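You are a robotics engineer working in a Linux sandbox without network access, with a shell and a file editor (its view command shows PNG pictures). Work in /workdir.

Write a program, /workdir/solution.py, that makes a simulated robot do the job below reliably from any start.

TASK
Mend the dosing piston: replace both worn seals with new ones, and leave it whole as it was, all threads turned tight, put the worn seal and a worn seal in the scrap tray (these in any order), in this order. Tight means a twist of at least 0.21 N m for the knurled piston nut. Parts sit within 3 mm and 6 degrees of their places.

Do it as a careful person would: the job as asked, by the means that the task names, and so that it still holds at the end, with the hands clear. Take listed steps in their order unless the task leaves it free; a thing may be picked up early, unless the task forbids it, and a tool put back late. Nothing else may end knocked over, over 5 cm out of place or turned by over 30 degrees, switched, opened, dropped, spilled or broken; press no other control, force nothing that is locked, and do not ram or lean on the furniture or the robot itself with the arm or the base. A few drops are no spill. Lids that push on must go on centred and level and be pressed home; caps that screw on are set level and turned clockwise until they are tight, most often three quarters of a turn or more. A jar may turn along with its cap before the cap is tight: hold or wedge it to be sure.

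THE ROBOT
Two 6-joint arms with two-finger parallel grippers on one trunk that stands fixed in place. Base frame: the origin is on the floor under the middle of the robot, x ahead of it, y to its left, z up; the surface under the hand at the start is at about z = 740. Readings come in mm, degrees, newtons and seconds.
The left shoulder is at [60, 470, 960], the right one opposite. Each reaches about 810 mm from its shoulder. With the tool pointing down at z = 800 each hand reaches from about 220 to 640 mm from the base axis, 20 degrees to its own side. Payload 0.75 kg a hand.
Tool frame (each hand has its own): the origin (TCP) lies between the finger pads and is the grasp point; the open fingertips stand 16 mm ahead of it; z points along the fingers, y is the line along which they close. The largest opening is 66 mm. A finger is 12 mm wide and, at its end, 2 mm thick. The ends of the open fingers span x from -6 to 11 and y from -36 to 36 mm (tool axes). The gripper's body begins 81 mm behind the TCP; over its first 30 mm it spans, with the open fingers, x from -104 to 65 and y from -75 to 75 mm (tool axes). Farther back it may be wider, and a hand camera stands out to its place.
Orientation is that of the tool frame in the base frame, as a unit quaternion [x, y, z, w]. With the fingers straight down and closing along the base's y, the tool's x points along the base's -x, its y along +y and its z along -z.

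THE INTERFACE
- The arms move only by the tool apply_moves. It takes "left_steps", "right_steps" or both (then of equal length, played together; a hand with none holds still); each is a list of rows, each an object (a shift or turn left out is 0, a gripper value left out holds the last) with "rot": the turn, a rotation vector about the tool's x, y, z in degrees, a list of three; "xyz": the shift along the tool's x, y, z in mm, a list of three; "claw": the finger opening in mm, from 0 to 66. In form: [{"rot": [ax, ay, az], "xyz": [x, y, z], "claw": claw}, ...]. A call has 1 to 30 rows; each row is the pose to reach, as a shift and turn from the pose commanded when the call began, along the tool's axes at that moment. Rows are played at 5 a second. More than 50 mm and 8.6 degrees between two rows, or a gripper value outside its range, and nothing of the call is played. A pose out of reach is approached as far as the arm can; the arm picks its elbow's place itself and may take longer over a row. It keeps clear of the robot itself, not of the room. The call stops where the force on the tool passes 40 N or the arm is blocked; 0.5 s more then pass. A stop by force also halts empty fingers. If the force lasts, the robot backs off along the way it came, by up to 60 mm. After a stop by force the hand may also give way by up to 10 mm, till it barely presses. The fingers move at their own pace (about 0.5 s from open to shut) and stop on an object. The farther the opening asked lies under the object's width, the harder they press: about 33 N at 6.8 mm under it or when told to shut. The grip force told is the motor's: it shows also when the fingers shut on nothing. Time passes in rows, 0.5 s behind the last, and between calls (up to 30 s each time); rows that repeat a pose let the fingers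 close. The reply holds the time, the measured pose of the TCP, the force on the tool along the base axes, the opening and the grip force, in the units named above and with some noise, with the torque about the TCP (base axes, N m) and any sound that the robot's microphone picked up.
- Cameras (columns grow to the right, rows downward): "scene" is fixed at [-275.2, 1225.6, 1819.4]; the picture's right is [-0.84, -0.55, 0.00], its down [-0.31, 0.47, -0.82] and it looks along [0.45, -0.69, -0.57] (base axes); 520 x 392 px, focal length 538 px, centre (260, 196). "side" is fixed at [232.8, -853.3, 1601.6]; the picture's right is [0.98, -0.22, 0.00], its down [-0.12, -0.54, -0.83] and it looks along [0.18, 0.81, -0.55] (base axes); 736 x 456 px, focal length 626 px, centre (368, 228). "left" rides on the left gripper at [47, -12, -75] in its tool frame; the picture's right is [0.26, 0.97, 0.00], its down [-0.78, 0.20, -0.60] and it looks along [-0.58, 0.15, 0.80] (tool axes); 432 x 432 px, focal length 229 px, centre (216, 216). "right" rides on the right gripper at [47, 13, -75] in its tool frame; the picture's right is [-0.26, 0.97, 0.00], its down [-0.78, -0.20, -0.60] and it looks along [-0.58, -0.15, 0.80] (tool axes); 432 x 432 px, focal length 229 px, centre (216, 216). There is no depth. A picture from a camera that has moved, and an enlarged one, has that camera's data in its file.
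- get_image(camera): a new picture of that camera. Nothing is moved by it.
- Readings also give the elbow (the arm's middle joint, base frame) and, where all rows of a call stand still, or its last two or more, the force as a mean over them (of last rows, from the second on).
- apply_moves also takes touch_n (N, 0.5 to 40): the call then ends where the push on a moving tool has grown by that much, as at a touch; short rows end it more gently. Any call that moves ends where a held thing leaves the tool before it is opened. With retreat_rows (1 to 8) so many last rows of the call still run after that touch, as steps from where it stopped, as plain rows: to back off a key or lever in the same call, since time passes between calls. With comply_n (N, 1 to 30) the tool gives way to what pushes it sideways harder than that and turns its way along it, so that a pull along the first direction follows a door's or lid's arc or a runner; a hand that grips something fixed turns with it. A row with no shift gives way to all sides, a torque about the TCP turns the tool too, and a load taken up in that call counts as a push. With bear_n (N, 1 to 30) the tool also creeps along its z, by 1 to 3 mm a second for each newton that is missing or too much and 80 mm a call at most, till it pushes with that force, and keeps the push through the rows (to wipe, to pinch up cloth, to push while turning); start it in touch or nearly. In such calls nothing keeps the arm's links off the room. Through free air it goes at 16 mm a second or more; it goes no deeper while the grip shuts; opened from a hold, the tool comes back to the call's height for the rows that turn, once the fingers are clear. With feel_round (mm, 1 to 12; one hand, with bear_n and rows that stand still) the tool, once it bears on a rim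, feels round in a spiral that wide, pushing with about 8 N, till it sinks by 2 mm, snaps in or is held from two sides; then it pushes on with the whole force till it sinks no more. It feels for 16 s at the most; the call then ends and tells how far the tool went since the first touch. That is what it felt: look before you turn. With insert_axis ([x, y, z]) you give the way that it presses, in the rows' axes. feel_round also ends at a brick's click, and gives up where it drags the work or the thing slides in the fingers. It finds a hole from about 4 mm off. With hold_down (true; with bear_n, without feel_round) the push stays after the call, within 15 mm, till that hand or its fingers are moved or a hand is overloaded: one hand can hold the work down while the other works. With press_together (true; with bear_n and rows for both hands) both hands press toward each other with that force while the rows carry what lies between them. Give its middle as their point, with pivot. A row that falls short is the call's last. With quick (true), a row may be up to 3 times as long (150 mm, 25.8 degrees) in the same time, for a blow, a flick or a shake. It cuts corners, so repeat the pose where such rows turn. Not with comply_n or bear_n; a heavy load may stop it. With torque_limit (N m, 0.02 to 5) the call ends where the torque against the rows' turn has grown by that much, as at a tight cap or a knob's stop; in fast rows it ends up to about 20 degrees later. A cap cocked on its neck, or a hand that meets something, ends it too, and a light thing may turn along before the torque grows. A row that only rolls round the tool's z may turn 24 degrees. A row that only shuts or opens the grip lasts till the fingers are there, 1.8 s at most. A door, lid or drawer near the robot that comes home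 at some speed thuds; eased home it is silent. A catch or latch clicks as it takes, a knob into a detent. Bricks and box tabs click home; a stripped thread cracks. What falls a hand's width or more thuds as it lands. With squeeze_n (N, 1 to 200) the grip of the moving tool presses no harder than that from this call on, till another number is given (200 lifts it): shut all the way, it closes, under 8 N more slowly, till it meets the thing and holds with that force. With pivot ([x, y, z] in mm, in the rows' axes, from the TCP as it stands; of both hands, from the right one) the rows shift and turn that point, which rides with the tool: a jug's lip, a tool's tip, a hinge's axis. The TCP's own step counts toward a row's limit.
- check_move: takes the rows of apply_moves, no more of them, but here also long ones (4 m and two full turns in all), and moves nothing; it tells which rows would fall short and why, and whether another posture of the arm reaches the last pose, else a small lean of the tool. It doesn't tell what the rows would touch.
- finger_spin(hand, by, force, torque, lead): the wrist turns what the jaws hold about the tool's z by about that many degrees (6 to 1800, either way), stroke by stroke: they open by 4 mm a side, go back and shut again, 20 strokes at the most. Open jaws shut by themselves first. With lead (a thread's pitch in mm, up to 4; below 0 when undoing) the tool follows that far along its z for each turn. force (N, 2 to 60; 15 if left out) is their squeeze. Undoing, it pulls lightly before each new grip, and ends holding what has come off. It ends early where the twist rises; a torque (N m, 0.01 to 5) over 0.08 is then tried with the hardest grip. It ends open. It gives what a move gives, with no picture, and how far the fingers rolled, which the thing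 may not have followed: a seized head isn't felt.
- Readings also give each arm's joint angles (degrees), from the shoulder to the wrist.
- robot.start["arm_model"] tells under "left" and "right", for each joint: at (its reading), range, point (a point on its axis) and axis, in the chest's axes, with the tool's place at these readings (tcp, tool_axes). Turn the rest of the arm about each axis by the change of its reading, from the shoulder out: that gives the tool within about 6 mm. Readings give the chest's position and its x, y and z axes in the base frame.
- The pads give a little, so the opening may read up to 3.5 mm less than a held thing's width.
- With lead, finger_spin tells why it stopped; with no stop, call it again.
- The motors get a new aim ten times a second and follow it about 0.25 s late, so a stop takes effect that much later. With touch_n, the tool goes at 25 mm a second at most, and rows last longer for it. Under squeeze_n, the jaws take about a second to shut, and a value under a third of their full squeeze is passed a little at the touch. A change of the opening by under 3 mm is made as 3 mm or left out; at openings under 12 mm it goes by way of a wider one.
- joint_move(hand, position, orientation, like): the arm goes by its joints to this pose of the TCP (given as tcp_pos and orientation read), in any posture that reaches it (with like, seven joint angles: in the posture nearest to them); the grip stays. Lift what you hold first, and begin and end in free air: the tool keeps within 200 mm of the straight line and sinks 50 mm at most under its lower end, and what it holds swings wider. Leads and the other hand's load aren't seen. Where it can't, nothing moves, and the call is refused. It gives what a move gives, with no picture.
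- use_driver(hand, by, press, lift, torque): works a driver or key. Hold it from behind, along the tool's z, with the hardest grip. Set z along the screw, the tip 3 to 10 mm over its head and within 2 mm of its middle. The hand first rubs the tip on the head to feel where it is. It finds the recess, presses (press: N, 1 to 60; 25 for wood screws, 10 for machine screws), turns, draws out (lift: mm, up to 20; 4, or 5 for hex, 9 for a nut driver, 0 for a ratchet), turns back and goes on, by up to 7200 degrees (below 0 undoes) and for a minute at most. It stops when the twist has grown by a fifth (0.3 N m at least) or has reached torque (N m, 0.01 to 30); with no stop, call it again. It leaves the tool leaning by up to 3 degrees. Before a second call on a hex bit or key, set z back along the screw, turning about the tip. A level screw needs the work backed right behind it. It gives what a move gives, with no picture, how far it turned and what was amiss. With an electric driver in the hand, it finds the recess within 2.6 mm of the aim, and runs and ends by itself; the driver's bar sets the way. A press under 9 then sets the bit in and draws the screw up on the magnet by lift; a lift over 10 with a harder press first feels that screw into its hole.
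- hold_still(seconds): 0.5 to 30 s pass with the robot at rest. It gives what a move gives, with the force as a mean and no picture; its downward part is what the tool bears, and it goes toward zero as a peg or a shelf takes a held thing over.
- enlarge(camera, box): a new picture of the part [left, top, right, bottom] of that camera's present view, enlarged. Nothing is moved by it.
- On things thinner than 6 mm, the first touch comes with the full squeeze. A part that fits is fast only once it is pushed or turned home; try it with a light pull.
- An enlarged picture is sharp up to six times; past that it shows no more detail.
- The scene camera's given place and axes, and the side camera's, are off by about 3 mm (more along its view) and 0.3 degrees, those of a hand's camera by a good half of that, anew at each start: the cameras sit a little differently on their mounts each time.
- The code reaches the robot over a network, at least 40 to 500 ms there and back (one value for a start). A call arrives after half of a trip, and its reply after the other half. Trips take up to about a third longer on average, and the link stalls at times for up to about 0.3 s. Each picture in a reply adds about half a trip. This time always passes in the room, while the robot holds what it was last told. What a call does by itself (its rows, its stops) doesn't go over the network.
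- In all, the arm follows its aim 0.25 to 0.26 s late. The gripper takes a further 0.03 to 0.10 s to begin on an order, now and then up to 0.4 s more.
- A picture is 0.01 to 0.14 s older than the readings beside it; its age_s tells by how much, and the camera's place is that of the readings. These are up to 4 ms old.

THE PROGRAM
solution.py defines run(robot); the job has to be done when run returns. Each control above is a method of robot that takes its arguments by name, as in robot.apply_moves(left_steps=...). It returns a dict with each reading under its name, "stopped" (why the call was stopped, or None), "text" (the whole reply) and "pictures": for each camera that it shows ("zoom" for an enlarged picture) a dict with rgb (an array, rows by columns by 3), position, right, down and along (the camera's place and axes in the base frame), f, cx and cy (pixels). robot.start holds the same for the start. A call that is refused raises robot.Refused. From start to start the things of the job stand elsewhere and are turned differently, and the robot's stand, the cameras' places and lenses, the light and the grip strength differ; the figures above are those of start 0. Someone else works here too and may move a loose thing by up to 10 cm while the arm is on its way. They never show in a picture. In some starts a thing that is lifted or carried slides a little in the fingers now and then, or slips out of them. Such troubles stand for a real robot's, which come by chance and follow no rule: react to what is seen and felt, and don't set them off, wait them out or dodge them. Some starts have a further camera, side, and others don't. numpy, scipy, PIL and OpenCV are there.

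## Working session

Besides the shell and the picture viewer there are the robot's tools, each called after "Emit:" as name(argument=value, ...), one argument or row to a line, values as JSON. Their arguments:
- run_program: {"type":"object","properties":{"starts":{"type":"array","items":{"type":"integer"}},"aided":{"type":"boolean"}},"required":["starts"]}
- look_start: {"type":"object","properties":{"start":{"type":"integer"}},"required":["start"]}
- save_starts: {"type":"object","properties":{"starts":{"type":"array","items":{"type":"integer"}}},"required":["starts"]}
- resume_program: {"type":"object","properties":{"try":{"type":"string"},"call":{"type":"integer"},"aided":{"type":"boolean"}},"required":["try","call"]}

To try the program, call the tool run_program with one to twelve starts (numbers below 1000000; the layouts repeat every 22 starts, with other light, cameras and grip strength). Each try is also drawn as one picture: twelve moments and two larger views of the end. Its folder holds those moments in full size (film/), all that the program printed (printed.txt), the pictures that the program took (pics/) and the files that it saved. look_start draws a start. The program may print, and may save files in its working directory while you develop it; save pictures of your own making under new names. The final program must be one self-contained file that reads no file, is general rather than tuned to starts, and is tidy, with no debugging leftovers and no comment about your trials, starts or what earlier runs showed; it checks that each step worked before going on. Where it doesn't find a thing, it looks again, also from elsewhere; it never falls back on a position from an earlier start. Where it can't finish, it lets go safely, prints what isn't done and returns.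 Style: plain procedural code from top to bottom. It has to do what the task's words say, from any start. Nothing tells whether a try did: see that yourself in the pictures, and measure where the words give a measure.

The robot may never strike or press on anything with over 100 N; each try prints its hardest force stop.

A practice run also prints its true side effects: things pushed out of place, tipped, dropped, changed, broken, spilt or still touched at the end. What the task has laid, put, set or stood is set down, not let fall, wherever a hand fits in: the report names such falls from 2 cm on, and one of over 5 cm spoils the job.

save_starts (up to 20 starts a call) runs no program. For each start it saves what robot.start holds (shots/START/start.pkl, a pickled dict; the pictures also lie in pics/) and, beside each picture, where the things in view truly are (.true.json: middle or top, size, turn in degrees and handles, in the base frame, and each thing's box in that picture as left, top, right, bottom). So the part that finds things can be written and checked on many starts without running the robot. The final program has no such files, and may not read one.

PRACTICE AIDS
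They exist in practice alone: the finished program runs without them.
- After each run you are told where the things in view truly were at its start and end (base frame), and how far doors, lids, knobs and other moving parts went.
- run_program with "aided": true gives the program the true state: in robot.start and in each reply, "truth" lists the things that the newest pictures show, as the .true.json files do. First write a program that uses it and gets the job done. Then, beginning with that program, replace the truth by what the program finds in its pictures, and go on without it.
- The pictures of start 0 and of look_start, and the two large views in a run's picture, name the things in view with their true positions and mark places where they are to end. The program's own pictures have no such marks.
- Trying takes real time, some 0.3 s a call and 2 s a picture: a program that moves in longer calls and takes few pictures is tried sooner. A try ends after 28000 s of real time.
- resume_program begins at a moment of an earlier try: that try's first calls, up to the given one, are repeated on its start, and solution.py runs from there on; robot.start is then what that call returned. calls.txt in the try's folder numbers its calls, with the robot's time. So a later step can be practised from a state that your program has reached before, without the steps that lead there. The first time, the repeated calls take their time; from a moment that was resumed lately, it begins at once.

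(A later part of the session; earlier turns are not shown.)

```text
truly, at the start (base frame, mm): new seal middle [465.0, 128.0, 745.0], turned 179.0 degrees; guide ring middle [392.0, 163.0, 834.0], turned -90.0 degrees; new seal middle [454.0, 54.0, 745.0], turned 116.0 degrees; follower plate middle [392.0, 163.0, 858.0], turned -90.0 degrees; knurled piston nut middle [392.0, 163.0, 872.0], turned -90.0 degrees; worn seal middle [392.0, 163.0, 820.0], turned -90.0 degrees; worn seal middle [392.0, 163.0, 847.0], turned -90.0 degrees; scrap top [391.0, 302.0, 744.0], turned -91.0 degrees; white spares box left front ear middle [280.0, -115.0, 741.0], turned to -0.0 degrees (shut 90.0, open 0.0); white spares box left side middle [372.0, -115.0, 741.0], turned to -0.0 degrees (shut 90.0, open 0.0); scrap tray middle [391.0, 302.0, 754.0], turned -91.0 degrees; white spares box left back ear middle [464.0, -116.0, 741.0], turned to 0.0 degrees (shut 90.0, open 0.0); bronze silencer middle [404.0, 467.0, 770.0], turned -90.0 degrees; coil plug middle [327.0, 443.0, 754.0], turned -90.0 degrees; pressure gauge middle [460.0, 467.0, 778.0], turned -90.0 degrees; white spares box front wall middle [280.0, -222.0, 741.0], turned to -0.0 degrees (shut 90.0, open 0.0)
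truly, at the end (base frame, mm): new seal middle [392.0, 163.0, 820.0], turned -175.0 degrees; guide ring middle [392.0, 162.0, 834.0], turned -3.0 degrees; new seal middle [392.0, 163.0, 847.0], turned 118.0 degrees; follower plate middle [392.0, 163.0, 858.0], turned -81.0 degrees; knurled piston nut middle [392.0, 162.0, 872.0], turned -40.0 degrees; worn seal middle [370.0, 303.0, 749.0], turned -72.0 degrees; worn seal middle [429.0, 300.0, 749.0], turned 168.0 degrees; scrap top [402.0, 301.0, 744.0], turned -93.0 degrees; knurled coil nut middle [262.0, 443.0, 748.0], turned 90.0 degrees; knurled coil nut middle [262.0, 503.0, 748.0], turned 90.0 degrees; coil plug middle [327.0, 443.0, 754.0], turned -90.0 degrees; coil plug middle [327.0, 503.0, 754.0], turned -90.0 degrees; seal tin middle [272.0, -433.0, 750.0], turned -78.0 degrees; bronze silencer middle [404.0, 467.0, 770.0], turned -90.0 degrees; knurled coil nut middle [262.0, 563.0, 748.0], turned 90.0 degrees; bronze silencer middle [404.0, 537.0, 770.0], turned -90.0 degrees
truly, parts that move: white spares box left front ear turns from 90 (shut) to 0 (open) degrees: -0 at the start, -0 to -0 on the way, -0 at the end; white spares box left side turns from 90 (shut) to 0 (open) degrees: -0 at the start, -0 to -0 on the way, -0 at the end; white spares box left back ear turns from 90 (shut) to 0 (open) degrees: 0 at the start, 0 to 0 on the way, 0 at the end; white spares box front wall turns from 90 (shut) to 0 (open) degrees: -0 at the start, -0 to -0 on the way, -0 at the end; white spares box right front ear turns from 90 (shut) to 0 (open) degrees: -0 at the start, -0 to -0 on the way, -0 at the end; white spares box left lid wing turns from 90 (shut) to 0 (open) degrees: 0 at the start, 0 to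 0 on the way, 0 at the end; white spares box back wall turns from 90 (shut) to 0 (open) degrees: -0 at the start, -0 to -0 on the way, -0 at the end; white spares box wall top turns from 90 (shut) to 0 (open) degrees: -0 at the start, -0 to -0 on the way, -0 at the end
Trouble: the guide ring is not where it was. Taking stock again.
Trouble: the follower plate slipped out of the fingers. Taking stock again.
The nut is tight with 0.38 N m.
The piston is mended and the worn seals are in the scrap tray.

start 418: the program ran to its end; ended at 792 s after 631 calls; force stops 0; side effects: none; picture: runs/042_start418/film.png
truly, at the start (base frame, mm): new seal middle [639.0, 78.0, 745.0], turned -90.0 degrees; guide ring middle [542.0, 163.0, 834.0], turned -90.0 degrees; new seal middle [406.0, 1.0, 745.0], turned 19.0 degrees; follower plate middle [542.0, 163.0, 858.0], turned -90.0 degrees; knurled piston nut middle [542.0, 163.0, 872.0], turned -90.0 degrees; worn seal middle [542.0, 163.0, 820.0], turned -90.0 degrees; worn seal middle [542.0, 163.0, 847.0], turned -90.0 degrees; scrap top [410.0, 182.0, 744.0], turned -119.0 degrees; white spares box left front ear middle [430.0, -115.0, 741.0], turned to -0.0 degrees (shut 90.0, open 0.0); white spares box inner wall middle [373.0, -222.0, 741.0], turned to -0.0 degrees (shut 90.0, open 0.0); scrap tray middle [410.0, 182.0, 754.0], turned -119.0 degrees; white spares box wall top middle [401.0, -222.0, 741.0], turned to -0.0 degrees (shut 90.0, open 0.0); white spares box left side middle [522.0, -115.0, 741.0], turned to -0.0 degrees (shut 90.0, open 0.0); white spares box front wall middle [430.0, -222.0, 741.0], turned to -0.0 degrees (shut 90.0, open 0.0); white spares box middle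 [522.0, -222.0, 741.0], turned -90.0 degrees; knurled coil nut middle [412.0, 443.0, 748.0], turned 90.0 degrees
truly, at the end (base frame, mm): new seal middle [542.0, 163.0, 820.0], turned 39.0 degrees; guide ring middle [542.0, 162.0, 834.0], turned -92.0 degrees; new seal middle [542.0, 162.0, 847.0], turned 37.0 degrees; follower plate middle [542.0, 162.0, 858.0], turned -93.0 degrees; knurled piston nut middle [542.0, 162.0, 871.0], turned -49.0 degrees; worn seal middle [387.0, 196.0, 749.0], turned -99.0 degrees; worn seal middle [436.0, 171.0, 749.0], turned -96.0 degrees; scrap top [413.0, 181.0, 744.0], turned -120.0 degrees; knurled coil nut middle [412.0, 443.0, 748.0], turned 90.0 degrees; knurled coil nut middle [412.0, 503.0, 748.0], turned 90.0 degrees; seal tin middle [422.0, -433.0, 750.0], turned -78.0 degrees; knurled coil nut middle [412.0, 563.0, 748.0], turned 90.0 degrees; coil plug middle [477.0, 443.0, 754.0], turned -90.0 degrees; coil plug middle [477.0, 503.0, 754.0], turned -90.0 degrees; coil plug middle [477.0, 563.0, 754.0], turned -90.0 degrees; white spares box right front ear middle [430.0, -330.0, 741.0], turned to -0.0 degrees (shut 90.0, open 0.0)
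truly, parts that move: white spares box left front ear turns from 90 (shut) to 0 (open) degrees: -0 at the start, -0 to -0 on the way, -0 at the end; white spares box inner wall turns from 90 (shut) to 0 (open) degrees: -0 at the start, -0 to -0 on the way, -0 at the end; white spares box wall top turns from 90 (shut) to 0 (open) degrees: -0 at the start, -0 to -0 on the way, -0 at the end; white spares box left side turns from 90 (shut) to 0 (open) degrees: -0 at the start, -0 to -0 on the way, -0 at the end; white spares box front wall turns from 90 (shut) to 0 (open) degrees: -0 at the start, -0 to -0 on the way, -0 at the end; white spares box right front ear turns from 90 (shut) to 0 (open) degrees: -0 at the start, -0 to -0 on the way, -0 at the end; white spares box left back ear turns from 90 (shut) to 0 (open) degrees: 0 at the start, 0 to 0 on the way, 0 at the end; white spares box left lid wing turns from 90 (shut) to 0 (open) degrees: 0 at the start, 0 to 0 on the way, 0 at the end
The nut is tight with 0.36 N m.
The piston is mended and the worn seals are in the scrap tray.

start 419: the program ran to its end; ended at 838 s after 544 calls; force stops 0; side effects: none; picture: runs/042_start419/film.png
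truly, at the start (base frame, mm): new seal middle [548.0, 206.0, 745.0], turned -124.0 degrees; guide ring middle [442.0, 163.0, 834.0], turned -90.0 degrees; new seal middle [297.0, 55.0, 745.0], turned -176.0 degrees; follower plate middle [442.0, 163.0, 858.0], turned -90.0 degrees; knurled piston nut middle [442.0, 163.0, 872.0], turned -90.0 degrees; worn seal middle [442.0, 163.0, 820.0], turned -90.0 degrees; worn seal middle [442.0, 163.0, 847.0], turned -90.0 degrees; scrap top [347.0, 263.0, 744.0], turned -59.0 degrees; white spares box left front ear middle [330.0, -115.0, 741.0], turned to -0.0 degrees (shut 90.0, open 0.0); white spares box left side middle [422.0, -115.0, 741.0], turned to -0.0 degrees (shut 90.0, open 0.0); white spares box inner wall middle [273.0, -222.0, 741.0], turned to -0.0 degrees (shut 90.0, open 0.0); white spares box wall top middle [301.0, -222.0, 741.0], turned to -0.0 degrees (shut 90.0, open 0.0); white spares box front wall middle [330.0, -222.0, 741.0], turned to -0.0 degrees (shut 90.0, open 0.0); coil plug middle [377.0, 443.0, 754.0], turned -90.0 degrees; scrap tray middle [347.0, 263.0, 754.0], turned -59.0 degrees; bronze silencer middle [454.0, 467.0, 770.0], turned -90.0 degrees
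truly, at the end (base frame, mm): new seal middle [442.0, 162.0, 820.0], turned -45.0 degrees; guide ring middle [442.0, 162.0, 834.0], turned -130.0 degrees; new seal middle [442.0, 163.0, 847.0], turned -157.0 degrees; follower plate middle [442.0, 163.0, 858.0], turned -93.0 degrees; knurled piston nut middle [442.0, 162.0, 872.0], turned -27.0 degrees; worn seal middle [372.0, 273.0, 749.0], turned -50.0 degrees; worn seal middle [325.0, 241.0, 749.0], turned -51.0 degrees; scrap top [349.0, 254.0, 744.0], turned -59.0 degrees; knurled coil nut middle [312.0, 443.0, 748.0], turned 90.0 degrees; knurled coil nut middle [312.0, 503.0, 748.0], turned 90.0 degrees; seal tin middle [322.0, -433.0, 750.0], turned -78.0 degrees; coil plug middle [377.0, 443.0, 754.0], turned -90.0 degrees; knurled coil nut middle [312.0, 563.0, 748.0], turned 90.0 degrees; coil plug middle [377.0, 503.0, 754.0], turned -90.0 degrees; coil plug middle [377.0, 563.0, 754.0], turned -90.0 degrees; bronze silencer middle [454.0, 467.0, 770.0], turned -90.0 degrees
truly, parts that move: white spares box left front ear turns from 90 (shut) to 0 (open) degrees: -0 at the start, -0 to -0 on the way, -0 at the end; white spares box left side turns from 90 (shut) to 0 (open) degrees: -0 at the start, -0 to -0 on the way, -0 at the end; white spares box inner wall turns from 90 (shut) to 0 (open) degrees: -0 at the start, -0 to -0 on the way, -0 at the end; white spares box wall top turns from 90 (shut) to 0 (open) degrees: -0 at the start, -0 to -0 on the way, -0 at the end; white spares box front wall turns from 90 (shut) to 0 (open) degrees: -0 at the start, -0 to -0 on the way, -0 at the end; white spares box right front ear turns from 90 (shut) to 0 (open) degrees: -0 at the start, -0 to -0 on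 the way, -0 at the end; white spares box left back ear turns from 90 (shut) to 0 (open) degrees: 0 at the start, 0 to 0 on the way, 0 at the end; white spares box left lid wing turns from 90 (shut) to 0 (open) degrees: 0 at the start, 0 to 0 on the way, 0 at the end
Trouble: the nut slipped out of the fingers. Taking stock again.
Trouble: the guide ring slipped out of the fingers. Taking stock again.
The nut is tight with 0.38 N m.
The piston is mended and the worn seals are in the scrap tray.

start 420: the program ran to its end; ended at 1154 s after 546 calls; force stops 0; side effects: none; picture: runs/042_start420/film.png
truly, at the start (base frame, mm): new seal middle [363.0, -94.0, 745.0], turned 148.0 degrees; guide ring middle [392.0, 63.0, 834.0], turned -90.0 degrees; new seal middle [466.0, -128.0, 745.0], turned 30.0 degrees; follower plate middle [392.0, 63.0, 858.0], turned -90.0 degrees; knurled piston nut middle [392.0, 63.0, 872.0], turned -90.0 degrees; worn seal middle [392.0, 63.0, 820.0], turned -90.0 degrees; worn seal middle [392.0, 63.0, 847.0], turned -90.0 degrees; scrap top [410.0, 191.0, 744.0], turned -69.0 degrees; scrap tray middle [410.0, 191.0, 754.0], turned -69.0 degrees; coil plug middle [327.0, 343.0, 754.0], turned -90.0 degrees; knurled coil nut middle [262.0, 343.0, 748.0], turned 90.0 degrees; bronze silencer middle [404.0, 367.0, 770.0], turned -90.0 degrees; pressure gauge middle [460.0, 367.0, 778.0], turned -90.0 degrees; piston leaflet middle [625.0, 71.0, 873.0], turned -90.0 degrees; white spares box left front ear middle [280.0, -215.0, 741.0], turned to -0.0 degrees (shut 90.0, open 0.0); coil plug middle [327.0, 402.0, 754.0], turned -90.0 degrees
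truly, at the end (base frame, mm): new seal middle [363.0, -94.0, 745.0], turned 148.0 degrees; guide ring middle [392.0, 63.0, 834.0], turned -125.0 degrees; new seal middle [392.0, 63.0, 820.0], turned 38.0 degrees; follower plate middle [211.0, 0.0, 745.0], turned -31.0 degrees; knurled piston nut middle [291.0, -11.0, 748.0], turned -33.0 degrees; worn seal middle [262.0, -76.0, 745.0], turned -9.0 degrees; worn seal middle [279.0, 115.0, 745.0], turned -106.0 degrees; scrap top [410.0, 191.0, 744.0], turned -69.0 degrees; seal tin middle [272.0, -533.0, 750.0], turned -78.0 degrees; knurled coil nut middle [262.0, 463.0, 748.0], turned 90.0 degrees; coil plug middle [327.0, 463.0, 754.0], turned -90.0 degrees; knurled coil nut middle [262.0, 403.0, 748.0], turned 90.0 degrees; coil plug middle [327.0, 402.0, 754.0], turned -90.0 degrees; bronze silencer middle [404.0, 437.0, 770.0], turned -90.0 degrees; white spares box right front ear middle [280.0, -430.0, 741.0], turned to -0.0 degrees (shut 90.0, open 0.0); fuse carton middle [362.0, -537.0, 750.0], turned -96.0 degrees
truly, parts that move: white spares box left front ear turns from 90 (shut) to 0 (open) degrees: -0 at the start, -0 to -0 on the way, -0 at the end; white spares box right front ear turns from 90 (shut) to 0 (open) degrees: -0 at the start, -0 to -0 on the way, -0 at the end; white spares box right side turns from 90 (shut) to 0 (open) degrees: -0 at the start, -0 to -0 on the way, -0 at the end; white spares box wall top turns from 90 (shut) to 0 (open) degrees: -0 at the start, -0 to -0 on the way, -0 at the end; white spares box front wall turns from 90 (shut) to 0 (open) degrees: -0 at the start, -0 to -0 on the way, -0 at the end; white spares box left side turns from 90 (shut) to 0 (open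) degrees: -0 at the start, -0 to -0 on the way, -0 at the end; white spares box left back ear turns from 90 (shut) to 0 (open) degrees: 0 at the start, 0 to 0 on the way, 0 at the end; white spares box inner wall turns from 90 (shut) to 0 (open) degrees: -0 at the start, -0 to -0 on the way, -0 at the end
Trouble: the follower plate slipped out of the fingers. Taking stock again.
Trouble: there is no way to take the new seal. Taking stock again.
Trouble: there is no way to take the new seal. Taking stock again.
Trouble: there is no way to take the new seal. Taking stock again.
Trouble: there is no way to take the new seal. Taking stock again.
Trouble: there is no way to take the new seal. Taking stock again.
Trouble: there is no way to take the new seal. Taking stock again.
Trouble: there is no way to take the new seal. Taking stock again.
Trouble: there is no way to take the new seal. Taking stock again.
Trouble: there is no way to take the new seal. Taking stock again.
Trouble: there is no way to take the new seal. Taking stock again.
Trouble: there is no way to take the new seal. Taking stock again.
Trouble: there is no way to take the new seal. Taking stock again.
Trouble: there is no way to take the new seal. Taking stock again.
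Trouble: there is no way to take the new seal. Taking stock again.
Trouble: there is no way to take the new seal. Taking stock again.
Not done: building the piston up with new seals, tightening the nut, laying both worn seals in the scrap tray.

start 421: the program ran to its end; ended at 833 s after 622 calls; force stops 0; side effects: none; picture: runs/042_start421/film.png
truly, at the start (base frame, mm): new seal middle [293.0, 8.0, 745.0], turned 128.0 degrees; guide ring middle [392.0, 113.0, 834.0], turned -90.0 degrees; new seal middle [316.0, 103.0, 745.0], turned -81.0 degrees; follower plate middle [392.0, 113.0, 858.0], turned -90.0 degrees; knurled piston nut middle [392.0, 113.0, 872.0], turned -90.0 degrees; worn seal middle [392.0, 113.0, 820.0], turned -90.0 degrees; worn seal middle [392.0, 113.0, 847.0], turned -90.0 degrees; scrap top [347.0, 225.0, 744.0], turned -80.0 degrees; white spares box left side middle [372.0, -165.0, 741.0], turned to -0.0 degrees (shut 90.0, open 0.0); pressure gauge middle [460.0, 417.0, 778.0], turned -90.0 degrees; white spares box left front ear middle [280.0, -165.0, 741.0], turned to -0.0 degrees (shut 90.0, open 0.0); bronze silencer middle [404.0, 417.0, 770.0], turned -90.0 degrees; white spares box left back ear middle [464.0, -166.0, 741.0], turned to 0.0 degrees (shut 90.0, open 0.0); bronze silencer middle [404.0, 487.0, 770.0], turned -90.0 degrees; coil plug middle [327.0, 393.0, 754.0], turned -90.0 degrees; stem elbow middle [460.0, 481.0, 765.0], turned -90.0 degrees
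truly, at the end (base frame, mm): new seal middle [392.0, 113.0, 847.0], turned 142.0 degrees; guide ring middle [392.0, 112.0, 834.0], turned -84.0 degrees; new seal middle [392.0, 112.0, 820.0], turned 35.0 degrees; follower plate middle [392.0, 112.0, 858.0], turned -85.0 degrees; knurled piston nut middle [392.0, 113.0, 872.0], turned -83.0 degrees; worn seal middle [375.0, 228.0, 749.0], turned -69.0 degrees; worn seal middle [319.0, 221.0, 749.0], turned -35.0 degrees; scrap top [348.0, 223.0, 744.0], turned -81.0 degrees; seal tin middle [272.0, -483.0, 750.0], turned -78.0 degrees; knurled coil nut middle [262.0, 453.0, 748.0], turned 90.0 degrees; coil plug middle [327.0, 452.0, 754.0], turned -90.0 degrees; knurled coil nut middle [262.0, 513.0, 748.0], turned 90.0 degrees; coil plug middle [327.0, 513.0, 754.0], turned -90.0 degrees; bronze silencer middle [404.0, 487.0, 770.0], turned -90.0 degrees; knurled coil nut middle [262.0, 393.0, 748.0], turned 90.0 degrees; coil plug middle [327.0, 393.0, 754.0], turned -90.0 degrees
truly, parts that move: white spares box left side turns from 90 (shut) to 0 (open) degrees: -0 at the start, -0 to -0 on the way, -0 at the end; white spares box left front ear turns from 90 (shut) to 0 (open) degrees: -0 at the start, -0 to -0 on the way, -0 at the end; white spares box left back ear turns from 90 (shut) to 0 (open) degrees: 0 at the start, 0 to 0 on the way, 0 at the end; white spares box right front ear turns from 90 (shut) to 0 (open) degrees: -0 at the start, -0 to -0 on the way, -0 at the end; white spares box right side turns from 90 (shut) to 0 (open) degrees: -0 at the start, -0 to -0 on the way, -0 at the end; white spares box left lid wing turns from 90 (shut) to 0 (open) degrees: 0 at the start, 0 to 0 on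 the way, 0 at the end; white spares box back wall turns from 90 (shut) to 0 (open) degrees: -0 at the start, -0 to -0 on the way, -0 at the end; white spares box front wall turns from 90 (shut) to 0 (open) degrees: -0 at the start, -0 to -0 on the way, -0 at the end
Trouble: the nut is not where it was. Taking stock again.
The nut is tight with 0.36 N m.
The piston is mended and the worn seals are in the scrap tray.

start 431: the program ran to its end; ended at 886 s after 573 calls; force stops 0; side effects: none; picture: runs/042_start431/film.png
truly, at the start (base frame, mm): new seal middle [274.0, 95.0, 745.0], turned -103.0 degrees; guide ring middle [392.0, 63.0, 834.0], turned -90.0 degrees; new seal middle [442.0, -18.0, 745.0], turned -73.0 degrees; follower plate middle [392.0, 63.0, 858.0], turned -90.0 degrees; knurled piston nut middle [392.0, 63.0, 872.0], turned -90.0 degrees; worn seal middle [392.0, 63.0, 820.0], turned -90.0 degrees; worn seal middle [392.0, 63.0, 847.0], turned -90.0 degrees; scrap top [336.0, 204.0, 744.0], turned -82.0 degrees; pressure gauge middle [460.0, 367.0, 778.0], turned -90.0 degrees; bronze silencer middle [404.0, 367.0, 770.0], turned -90.0 degrees; coil plug middle [327.0, 343.0, 754.0], turned -90.0 degrees; scrap tray middle [336.0, 204.0, 754.0], turned -82.0 degrees; bronze silencer middle [404.0, 437.0, 770.0], turned -90.0 degrees; stem elbow middle [460.0, 431.0, 765.0], turned -90.0 degrees; fittings block middle [432.0, 402.0, 749.0], turned -90.0 degrees; coil plug middle [327.0, 402.0, 754.0], turned -90.0 degrees
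truly, at the end (base frame, mm): new seal middle [392.0, 63.0, 847.0], turned -93.0 degrees; guide ring middle [392.0, 63.0, 834.0], turned -122.0 degrees; new seal middle [392.0, 62.0, 820.0], turned -90.0 degrees; follower plate middle [392.0, 63.0, 858.0], turned -154.0 degrees; knurled piston nut middle [392.0, 62.0, 871.0], turned -43.0 degrees; worn seal middle [367.0, 213.0, 749.0], turned -55.0 degrees; worn seal middle [312.0, 202.0, 749.0], turned -144.0 degrees; scrap top [339.0, 207.0, 744.0], turned -82.0 degrees; knurled coil nut middle [262.0, 463.0, 748.0], turned 90.0 degrees; coil plug middle [327.0, 463.0, 754.0], turned -90.0 degrees; seal tin middle [272.0, -533.0, 750.0], turned -78.0 degrees; knurled coil nut middle [262.0, 403.0, 748.0], turned 90.0 degrees; bronze silencer middle [404.0, 437.0, 770.0], turned -90.0 degrees; coil plug middle [327.0, 402.0, 754.0], turned -90.0 degrees; white spares box right front ear middle [280.0, -430.0, 741.0], turned to -0.0 degrees (shut 90.0, open 0.0); bronze silencer middle [404.0, 367.0, 770.0], turned -90.0 degrees
truly, parts that move: white spares box right front ear turns from 90 (shut) to 0 (open) degrees: -0 at the start, -0 to -0 on the way, -0 at the end; white spares box right side turns from 90 (shut) to 0 (open) degrees: -0 at the start, -0 to -0 on the way, -0 at the end; white spares box left side turns from 90 (shut) to 0 (open) degrees: -0 at the start, -0 to -0 on the way, -0 at the end; white spares box left back ear turns from 90 (shut) to 0 (open) degrees: 0 at the start, 0 to 0 on the way, 0 at the end; white spares box left front ear turns from 90 (shut) to 0 (open) degrees: -0 at the start, -0 to -0 on the way, -0 at the end; white spares box wall top turns from 90 (shut) to 0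 (open) degrees: -0 at the start, -0 to -0 on the way, -0 at the end; white spares box front wall turns from 90 (shut) to 0 (open) degrees: -0 at the start, -0 to -0 on the way, -0 at the end; white spares box inner wall turns from 90 (shut) to 0 (open) degrees: -0 at the start, -0 to -0 on the way, -0 at the end
The nut is tight with 0.40 N m.
Trouble: the worn seal is not where it was. Taking stock again.
The piston is mended and the worn seals are in the scrap tray.
```

```bash
cd /workdir; echo ---420; grep -n "PARK\|PICK\|TROUBLE\|CHECKPOINT\|spotted\|leaflet" runs/042_start420/log.txt | sed 's/  */ /g' | cut -c1-150 | head -75; echo --- recount; for r in runs/042_*; do echo "${r:5}: $(grep -A1 FORCED $r/log.txt | grep -v '^--' | sed 's/  */ /g' | cut -d' ' -f4- | tr '\n' ' ')"; done
```

```text
---420
10: 21 44.1 leaflet 448 [140. -26. 0.] 0.0 267.0
12: 21 44.1 spotted new seal [ 466.97 -123.58 742. ] 0.96
13: 21 44.1 spotted new seal [364.97 -91.58 742. ] 0.95
14: 21 44.1 CHECKPOINT strip 5
50: 93 174.7 PARK nut left [291. -8. 742.] cost 18 lean 0 yaw 0 room 23
54: 106 196.8 CHECKPOINT strip 4
58: 118 214.9 PARK follower plate left [279. 118. 742.] cost 21 lean 0 yaw -10 room 21
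60: 120 219.8 TROUBLE the follower plate slipped out of the fingers
64: 131 251.2 leaflet 459 [137. -24. 0.] 0.0 265.0
66: 131 251.2 spotted new seal [ 465.3 -122.03 743.14] 0.96
67: 131 251.2 spotted new seal [363.3 -88.03 743.14] 0.95
68: 131 251.2 spotted nut [289.3 -8.03 743.14] 0.92
69: 131 251.2 spotted follower plate [209.3 3.97 743.14] 0.92
70: 131 251.2 CHECKPOINT strip 3
74: 138 268.4 PARK worn seal left [279. 118. 743.] cost 21 lean 0 yaw -10 room 21
78: 152 290.4 CHECKPOINT strip 2
82: 167 312.6 PARK guide ring left [267. 214. 743.] cost 32 lean 0 yaw 10 room 20
86: 181 333.4 CHECKPOINT strip 1
90: 191 350.7 PARK worn seal left [261. -74. 743.] cost 78 lean 0 yaw 100 room 22
94: 207 377.5 CHECKPOINT strip 0
97: 211 385.0 CHECKPOINT build 0
98: 211 385.0 PICK new seal right [ 465. -122. 743.] cost 72 lean 0 yaw 80 room 20
110: 234 429.9 PARK new seal right [279. 46. 743.] cost 170 lean 0 yaw 0 room 18
114: 246 451.2 PICK new seal left [280. 48. 743.] cost 81 lean 0 yaw -50 room 18
131: 292 520.6 CHECKPOINT build 1
132: 292 520.6 PICK guide ring left [266. 215. 743.] cost 7 lean 0 yaw 50 room 21
148: 326 572.9 CHECKPOINT build 2
149: 326 572.9 PICK new seal left [363. -88. 743.] cost 42 lean 14 yaw 0 room 24
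151: 329 582.4 PICK new seal none
152: 329 582.4 TROUBLE there is no way to take the new seal
155: 341 612.4 leaflet 449 [134. -24. 0.] 0.0 263.0
157: 341 612.4 spotted nut [287.61 -6.33 743.81] 0.96
158: 341 612.4 spotted new seal [359.61 -88.33 743.81] 0.95
159: 341 612.4 spotted follower plate [205.61 3.67 743.81] 0.92
160: 341 612.4 spotted worn seal [275.61 117.67 743.81] 0.88
161: 341 612.4 spotted worn seal [257.61 -72.33 743.81] 0.86
162: 341 612.4 CHECKPOINT build 2
163: 341 612.4 PICK new seal left [360. -88. 744.] cost 42 lean 14 yaw 0 room 24
165: 344 622.5 PICK new seal none
166: 344 622.5 TROUBLE there is no way to take the new seal
169: 356 652.0 leaflet 443 [134. -22. 0.] 0.0 261.0
171: 356 652.0 spotted nut [286.11 -4.87 743.38] 0.96
172: 356 652.0 spotted new seal [360.11 -88.87 743.38] 0.95
173: 356 652.0 spotted follower plate [206.11 3.13 743.38] 0.93
174: 356 652.0 spotted worn seal [274.11 119.13 743.38] 0.88
175: 356 652.0 spotted worn seal [256.11 -68.87 743.38] 0.86
176: 356 652.0 CHECKPOINT build 2
177: 356 652.0 PICK new seal left [360. -89. 743.] cost 42 lean 14 yaw 0 room 27
179: 359 661.7 PICK new seal none
180: 359 661.7 TROUBLE there is no way to take the new seal
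183: 371 690.6 leaflet 445 [137. -24. 0.] 0.0 263.0
185: 371 690.6 spotted nut [287.61 -6.52 743.57] 0.96
186: 371 690.6 spotted new seal [359.61 -88.52 743.57] 0.96
187: 371 690.6 spotted follower plate [205.61 3.48 743.57] 0.93
188: 371 690.6 spotted worn seal [275.61 119.48 743.57] 0.88
189: 371 690.6 spotted worn seal [259.61 -72.52 743.57] 0.86
190: 371 690.6 CHECKPOINT build 2
191: 371 690.6 PICK new seal left [360. -89. 744.] cost 42 lean 14 yaw 0 room 23
193: 374 700.1 PICK new seal none
194: 374 700.1 TROUBLE there is no way to take the new seal
197: 386 729.5 leaflet 435 [134. -25. 0.] 0.0 262.0
199: 386 729.5 spotted nut [287.79 -6.64 743.76] 0.96
200: 386 729.5 spotted new seal [361.79 -88.64 743.76] 0.95
201: 386 729.5 spotted follower plate [205.79 3.36 743.76] 0.92
202: 386 729.5 spotted worn seal [275.79 117.36 743.76] 0.87
203: 386 729.5 spotted worn seal [257.79 -72.64 743.76] 0.86
204: 386 729.5 CHECKPOINT build 2
205: 386 729.5 PICK new seal left [362. -89. 744.] cost 42 lean 14 yaw 0 room 25
207: 389 739.4 PICK new seal none
208: 389 739.4 TROUBLE there is no way to take the new seal
211: 401 769.0 leaflet 436 [134. -23. 0.] 0.0 262.0
213: 401 769.0 spotted new seal [359.77 -88.88 743.56] 0.95
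214: 401 769.0 spotted nut [285.77 -6.88 743.56] 0.93
215: 401 769.0 spotted follower plate [205.77 3.12 743.56] 0.91
216: 401 769.0 spotted worn seal [275.77 119.12 743.56] 0.88
--- recount
042_start411: FORCED RECOUNT 1.41 stack [0.42 0.39 0.34 0.46 0.43 0.59 0.54 0.52 0.48 0.48 0.46] 
042_start412: FORCED RECOUNT -3.41 stack [0.4 0.41 0.37 0.48 0.56 0.64 0.56 0.51 0.45 0.39 0.36] 
042_start413: FORCED RECOUNT -0.09 stack [0.43 0.41 0.34 0.48 0.53 0.65 0.58 0.52 0.43 0.45 0.41] 
042_start414: FORCED RECOUNT -1.52 stack [0.42 0.45 0.34 0.51 0.52 0.64 0.54 0.41 0.4 0.41 0.37] 
042_start415: FORCED RECOUNT 0.49 stack [0.43 0.4 0.4 0.46 0.53 0.63 0.6 0.56 0.51 0.42 0.38] 
042_start416: FORCED RECOUNT 0.35 stack [0.39 0.4 0.37 0.46 0.48 0.54 0.57 0.53 0.48 0.4 0.36] FORCED RECOUNT 0.37 stack [0.39 0.41 0.36 0.46 0.48 0.56 0.57 0.49 0.47 0.4 0.4 ] RECOUNT 0.8 [0.38 0.39 0.36 0.46 0.47 0.59 0.56 0.52 0.47 0.4 0.38] 
042_start417: FORCED RECOUNT -0.82 stack [0.39 0.39 0.32 0.48 0.55 0.64 0.53 0.47 0.37 0.38 0.33] 
042_start418: FORCED RECOUNT -0.42 stack [0.41 0.42 0.38 0.48 0.57 0.6 0.52 0.47 0.5 0.38 0.34] 
042_start419: FORCED RECOUNT -0.07 stack [0.41 0.35 0.3 0.45 0.55 0.65 0.5 0.47 0.41 0.4 0.33] 
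042_start420: 
042_start421: FORCED RECOUNT -0.71 stack [0.42 0.39 0.36 0.44 0.48 0.58 0.49 0.46 0.44 0.41 0.39] 
042_start431: FORCED RECOUNT -0.81 stack [0.4 0.41 0.39 0.56 0.55 0.64 0.54 0.46 0.38 0.36 0.3 ] 
```

```bash
cd /workdir && awk '/drag/{f=1} f' runs/042_start416/log.txt | grep -v "settled\|shut" | sed 's/  */ /g' | cut -c1-130 | awk '/ turn /{printf "%s/%s ", $4,$6; next} {print}' | head -70; cat sv.py | head -40
```

```text
 410 696.4 drag 0.02
 412 697.6 nut [ 0.48 -0.34 9.06] 0.78 [-0.46 1.3 27.86] [-0.08 0.2 ]
-104/0.06 -58/0.05 -12/0.05 34/0.02 80/0.03 126/0.02 150/0.01  427 719.2 nut [ 0.36 -0.31 7.67] 0.78 [-0.66 -0.6 28.86] [-0.27 -0.07]
-104/0.05 -58/0.03 -12/0.05 34/0.07 80/0.04 126/-0.0 150/0.05  441 739.2 nut [ 0.17 -0.09 6.44] 0.77 [ 0.64 -0.8 25.26] [-0.13 0.11]
-104/0.05 -58/0.02 -12/0.03 34/0.03 80/0.04 126/0.06 150/0.0  456 760.4 nut [ 0.36 -0.37 5.2 ] 0.77 [-0.56 0. 25.16] [-0.36 0.57]
-104/0.01 -58/0.03 -12/0.03 34/0.05 80/0.05 126/0.07 150/0.06  468 778.0 nut [0.48 0.01 4.09] 0.76 [ 1.24 -1.3 26.06] [-0.06 0.21]
-104/0.03 -58/0.04 -12/0.05 34/0.07 80/0.04 126/0.05 150/0.02  484 800.0 nut [ 0.23 -0.25 2.74] 0.78 [-0.76 -0.3 21.76] [-0.36 0.57]
-104/0.06 -58/0.09 -12/0.03 34/0.07 80/0.02 126/0.03 150/0.02  499 821.0 nut [-0.03 -0.41 1.43] 0.77 [-0.86 -0.3 22.36] [-0.35 1.15]
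-104/0.05 -58/0.07 -12/0.07 34/0.06 80/0.23 95/0.34 110/0.36  511 836.9 FORCED RECOUNT 0.35
 514 843.0 stack [0.39 0.4 0.37 0.46 0.48 0.54 0.57 0.53 0.48 0.4 0.36]
 514 843.0 measure [ 0.02 -0.13 -0.93] [ 0.01 -0.1 ] 0.57 [-0.84 -1.45 -0.31]
 516 849.0 measure [ 0.06 0.12 -0.04] [0.11 0.11] 0.56 [-0.85 -1.6 -0.31]
 520 859.0 nut [ 0.26 -0.48 1.49] 0.84 [-1.95 1.81 19.03] [-0.2 0.34]
 523 866.2 undone -149.5 -0.03 27.8
 527 872.6 nut [ 0.37 -0.35 2.59] 0.83 [ 0.65 0.71 21.73] [ 0.1 -0.04]
 531 881.0 undone -149.0 -0.06 28.9
 535 887.6 nut [ 0.26 -0.37 3.85] 0.82 [ 1.05 0.21 23.03] [-0.08 -0.6 ]
 538 894.8 undone -149.4 -0.02 29.2
 542 900.6 nut [ 0.23 -0.52 4.91] 0.84 [ 0.05 0.71 25.03] [-0.29 -0.34]
 545 907.8 undone -149.2 -0.05 28.1
 549 913.7 nut [ 0.3 -0.41 6.45] 0.84 [ 1.05 -0.09 27.43] [-0.34 -0.8 ]
 558 927.5 undone -149.2 -0.07 27.8
 562 932.0 crept 10 [-0.2 0. 0.1] 8.0 -12.8
 566 937.9 nut [-0.1 -0.69 7.59] 0.84 [ 1.15 -0.79 28.53] [-0.35 -0.92]
 572 948.6 undone -149.5 -0.02 28.9
 576 952.9 crept 10 [-0.2 0.1 0. ] 8.0 -7.6
 580 959.3 nut [ 0.35 -0.21 8.55] 0.86 [ 0.65 2.21 28.23] [-0.72 -0.07]
 584 967.5 undone -149.2 -0.08 28.9
 588 972.1 crept 10 [-0.1 0.1 -0.1] 8.0 -4.8
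 592 978.1 nut [ 0.34 -0.33 10.17] 0.85 [ 1.15 -0.09 29.03] [-0.99 -0.39]
 596 986.4 undone -149.2 -0.04 27.8
 604 995.3 crept 10 [ 0.3 -0.3 11.5] 4.0 -1.1
 604 995.3 TROUBLE the nut was stuck before it was home
 611 1002.9 crept 10 [-0.1 -0.1 10.2] 3.0 -1.2
 618 1024.0 leaflet 458 [118.18 -42.7 0. ] -6.0 273.21
 618 1024.0 tray 0.9949275 [449.15 256.59 739.07] 0.0
 618 1024.0 spotted worn seal [287.15 -31.41 739.07] 0.88
 618 1024.0 spotted worn seal [371.15 -23.41 739.07] 0.86
 618 1024.0 PARK nut left [323. 81. 739.] cost 18 lean 0 yaw 0 room 22
 619 1030.2 STOPPED stopped in row 19 (left hand): the held thing left the tool; the commanded pose is now the measured one []
 620 1032.3 TROUBLE the nut slipped out of the fingers
 623 1035.7 askew nut [-3.74 6.22 2.65] 26.04 0.23
 626 1043.9 stack [0.26 0.26 0.22 0.37 0.61 0.4 0.4 0.39 0.37 0.37 0.37]
 626 1043.9 measure [0.26 0.2 3.2 ] [-0.55 -0.27] 0.62 [-0.63 -1.03 -0.31]
 632 1065.1 leaflet 481 [115.89 -35.78 0. ] -6.0 272.32
 632 1065.1 tray 0.9909494 [448.07 258.13 742.27] 0.0
 632 1065.1 spotted nut [345.4 66.8 742.27] 0.95
 632 1065.1 spotted worn seal [285.4 -27.2 742.27] 0.89
 632 1065.1 spotted worn seal [369.4 -19.2 742.27] 0.86
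 632 1065.1 CHECKPOINT build 4
 632 1065.1 PICK nut left [345. 67. 742.] cost 4 lean 0 yaw 30 room 21
 635 1073.5 measure [ 5.52 -1.88 -0.79] [0.44 0.82] 0.81 [-0.21 -1.85 -0.32]
 637 1076.0 measure [-0.34 -0.03 -0.19] [0.11 0.04] 0.81 [-0.24 -1.97 -0.32]
 643 1085.8 held [ 0.32 0.18 18.87] [-0.68 0.18 -0.25] [-0.09 -0.37] 0.86
 643 1085.8 measure [ 0.07 0.25 -1.44] [0.22 0.46] 0.6 [-0.48 -1.51 -0.32]
 646 1090.2 held [ 0.37 0.12 18.81] [ 0.05 -0.06 -0.06] [-0.16 -0.23] 0.82
 646 1090.2 through [ 0.26 -0.47 0.31] [-0.2 -0.31] 0.7
 653 1099.2 crept -10.56 [ 0.5 -0.8 -7.6] 8 10.3
 653 1099.2 entered [ 0.5 -0.45 -3.54]
 654 1101.4 started 0.06
 658 1105.7 crept 10 [-0.2 0. -0.1] 8.0 -6.6
 663 1116.0 stack [0.33 0.34 0.26 0.43 0.46 0.4 0.46 0.5 0.55 0.59 0.6 ]
 663 1116.0 measure [-0.07 0.12 -1.43] [0.4 0.29] 0.6 [-0.72 -1.51 -0.31]
 663 1116.0 CHECKPOINT build 5
 665 1122.4 measure [ 0.13 -0.44 0.59] [-0.12 -0.01] 0.59 [-0.63 -1.42 -0.31]
 669 1132.9 drag 0.03
 671 1134.2 nut [ 0.26 -0.27 9.13] 0.79 [-1.56 2.43 26.31] [-0.22 0.34]
-104/0.01 -58/0.06 -12/0.05 34/0.03 80/-0.0 126/0.03 150/0.06  685 1154.0 nut [ 0.26 -0.3 7.69] 0.79 [ 0.44 -0.47 26.01] [ 0.29 -0.33]
-104/0.02 -58/0.02 -12/0.05 34/0.04 80/0.05 126/0.01 150/0.04  699 1174.1 nut [-0.24 -0.13 6.66] 0.76 [-0.16 -0.67 25.71] [ 0.43 -0.14]
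-104/0.02 -58/0.05 -12/0.06 34/-0.01 80/0.01 126/0.06 150/0.03  713 1194.1 nut [-0.12 -0.04 5.03] 0.79 [-1.06 0.23 25.21] [0.37 0.34]
from dbg import *
import sys
use(globals(),'a_base','b_fit','c_look','d_spot','e_plan')
def survey_pics(D,sv):
    P={p['n']:p for p in pics(D)}
    return [dict(p,rgb=P[p['n']]['rgb'],mask=cv2.imdecode(p['mask'],0)) for p in sv['pictures']]
def tile(run,k=0):
    D=load(run); sv=D['surveys'][k]; S.update(sv['S']); pictures=survey_pics(D,sv)
    cells=map_cells(); col,seen=top_views(pictures,cells)
    d=np.array([((cells-p['position'])@p['along'])/length(cells-p['position']) for p in pictures])*seen
    im=np.take_along_axis(col,d.argmax(0)[None,...,None],0)[0]*seen.any(0)[...,None]; im=np.ascontiguousarray(im[:,:,::-1]).astype(np.uint8)
    for c in cv2.findContours(sv['bare'].astype(np.uint8),cv2.RETR_LIST,cv2.CHAIN_APPROX_NONE)[0]: cv2.polylines(im,[c],True,(0,255,0),1)
    uv=lambda p:tuple(int(round(v)) for v in ((p[:2]-S['piston'][:2]+MAP_HALF)/CELL)[::-1])
    for p in S['loose']: cv2.circle(im,uv(p['place']),int(PARTS[p['kind']][0]/CELL),(0,255,255),1)
    c,a=S['tray']; cv2.polylines(im,[np.array([uv(c+a@[x*70,y*50,0]) for x,y in((1,1),(1,-1),(-1,-1),(-1,1))])],True,(255,255,0),1)
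    c,a,h=S['leaflet']; cv2.line(im,uv(c+a[:,1]*h),uv(c-a[:,1]*h),(255,0,255),2)
    im=np.ascontiguousarray(im[::-1,::-1]); cv2.putText(im,run[-8:],(3,14),0,.5,(255,255,255),1); return im
if __name__=='__main__':
    T=[tile(r.split(':')[0],int((r+':0').split(':')[1])) for r in sys.argv[1:]]
    n=min(4,len(T)); T+=[T[0]*0]*(-len(T)%n)
    cv2.imwrite('v/a.jpg',np.vstack([np.hstack(T[i:i+n]) for i in range(0,len(T),n)]))
```

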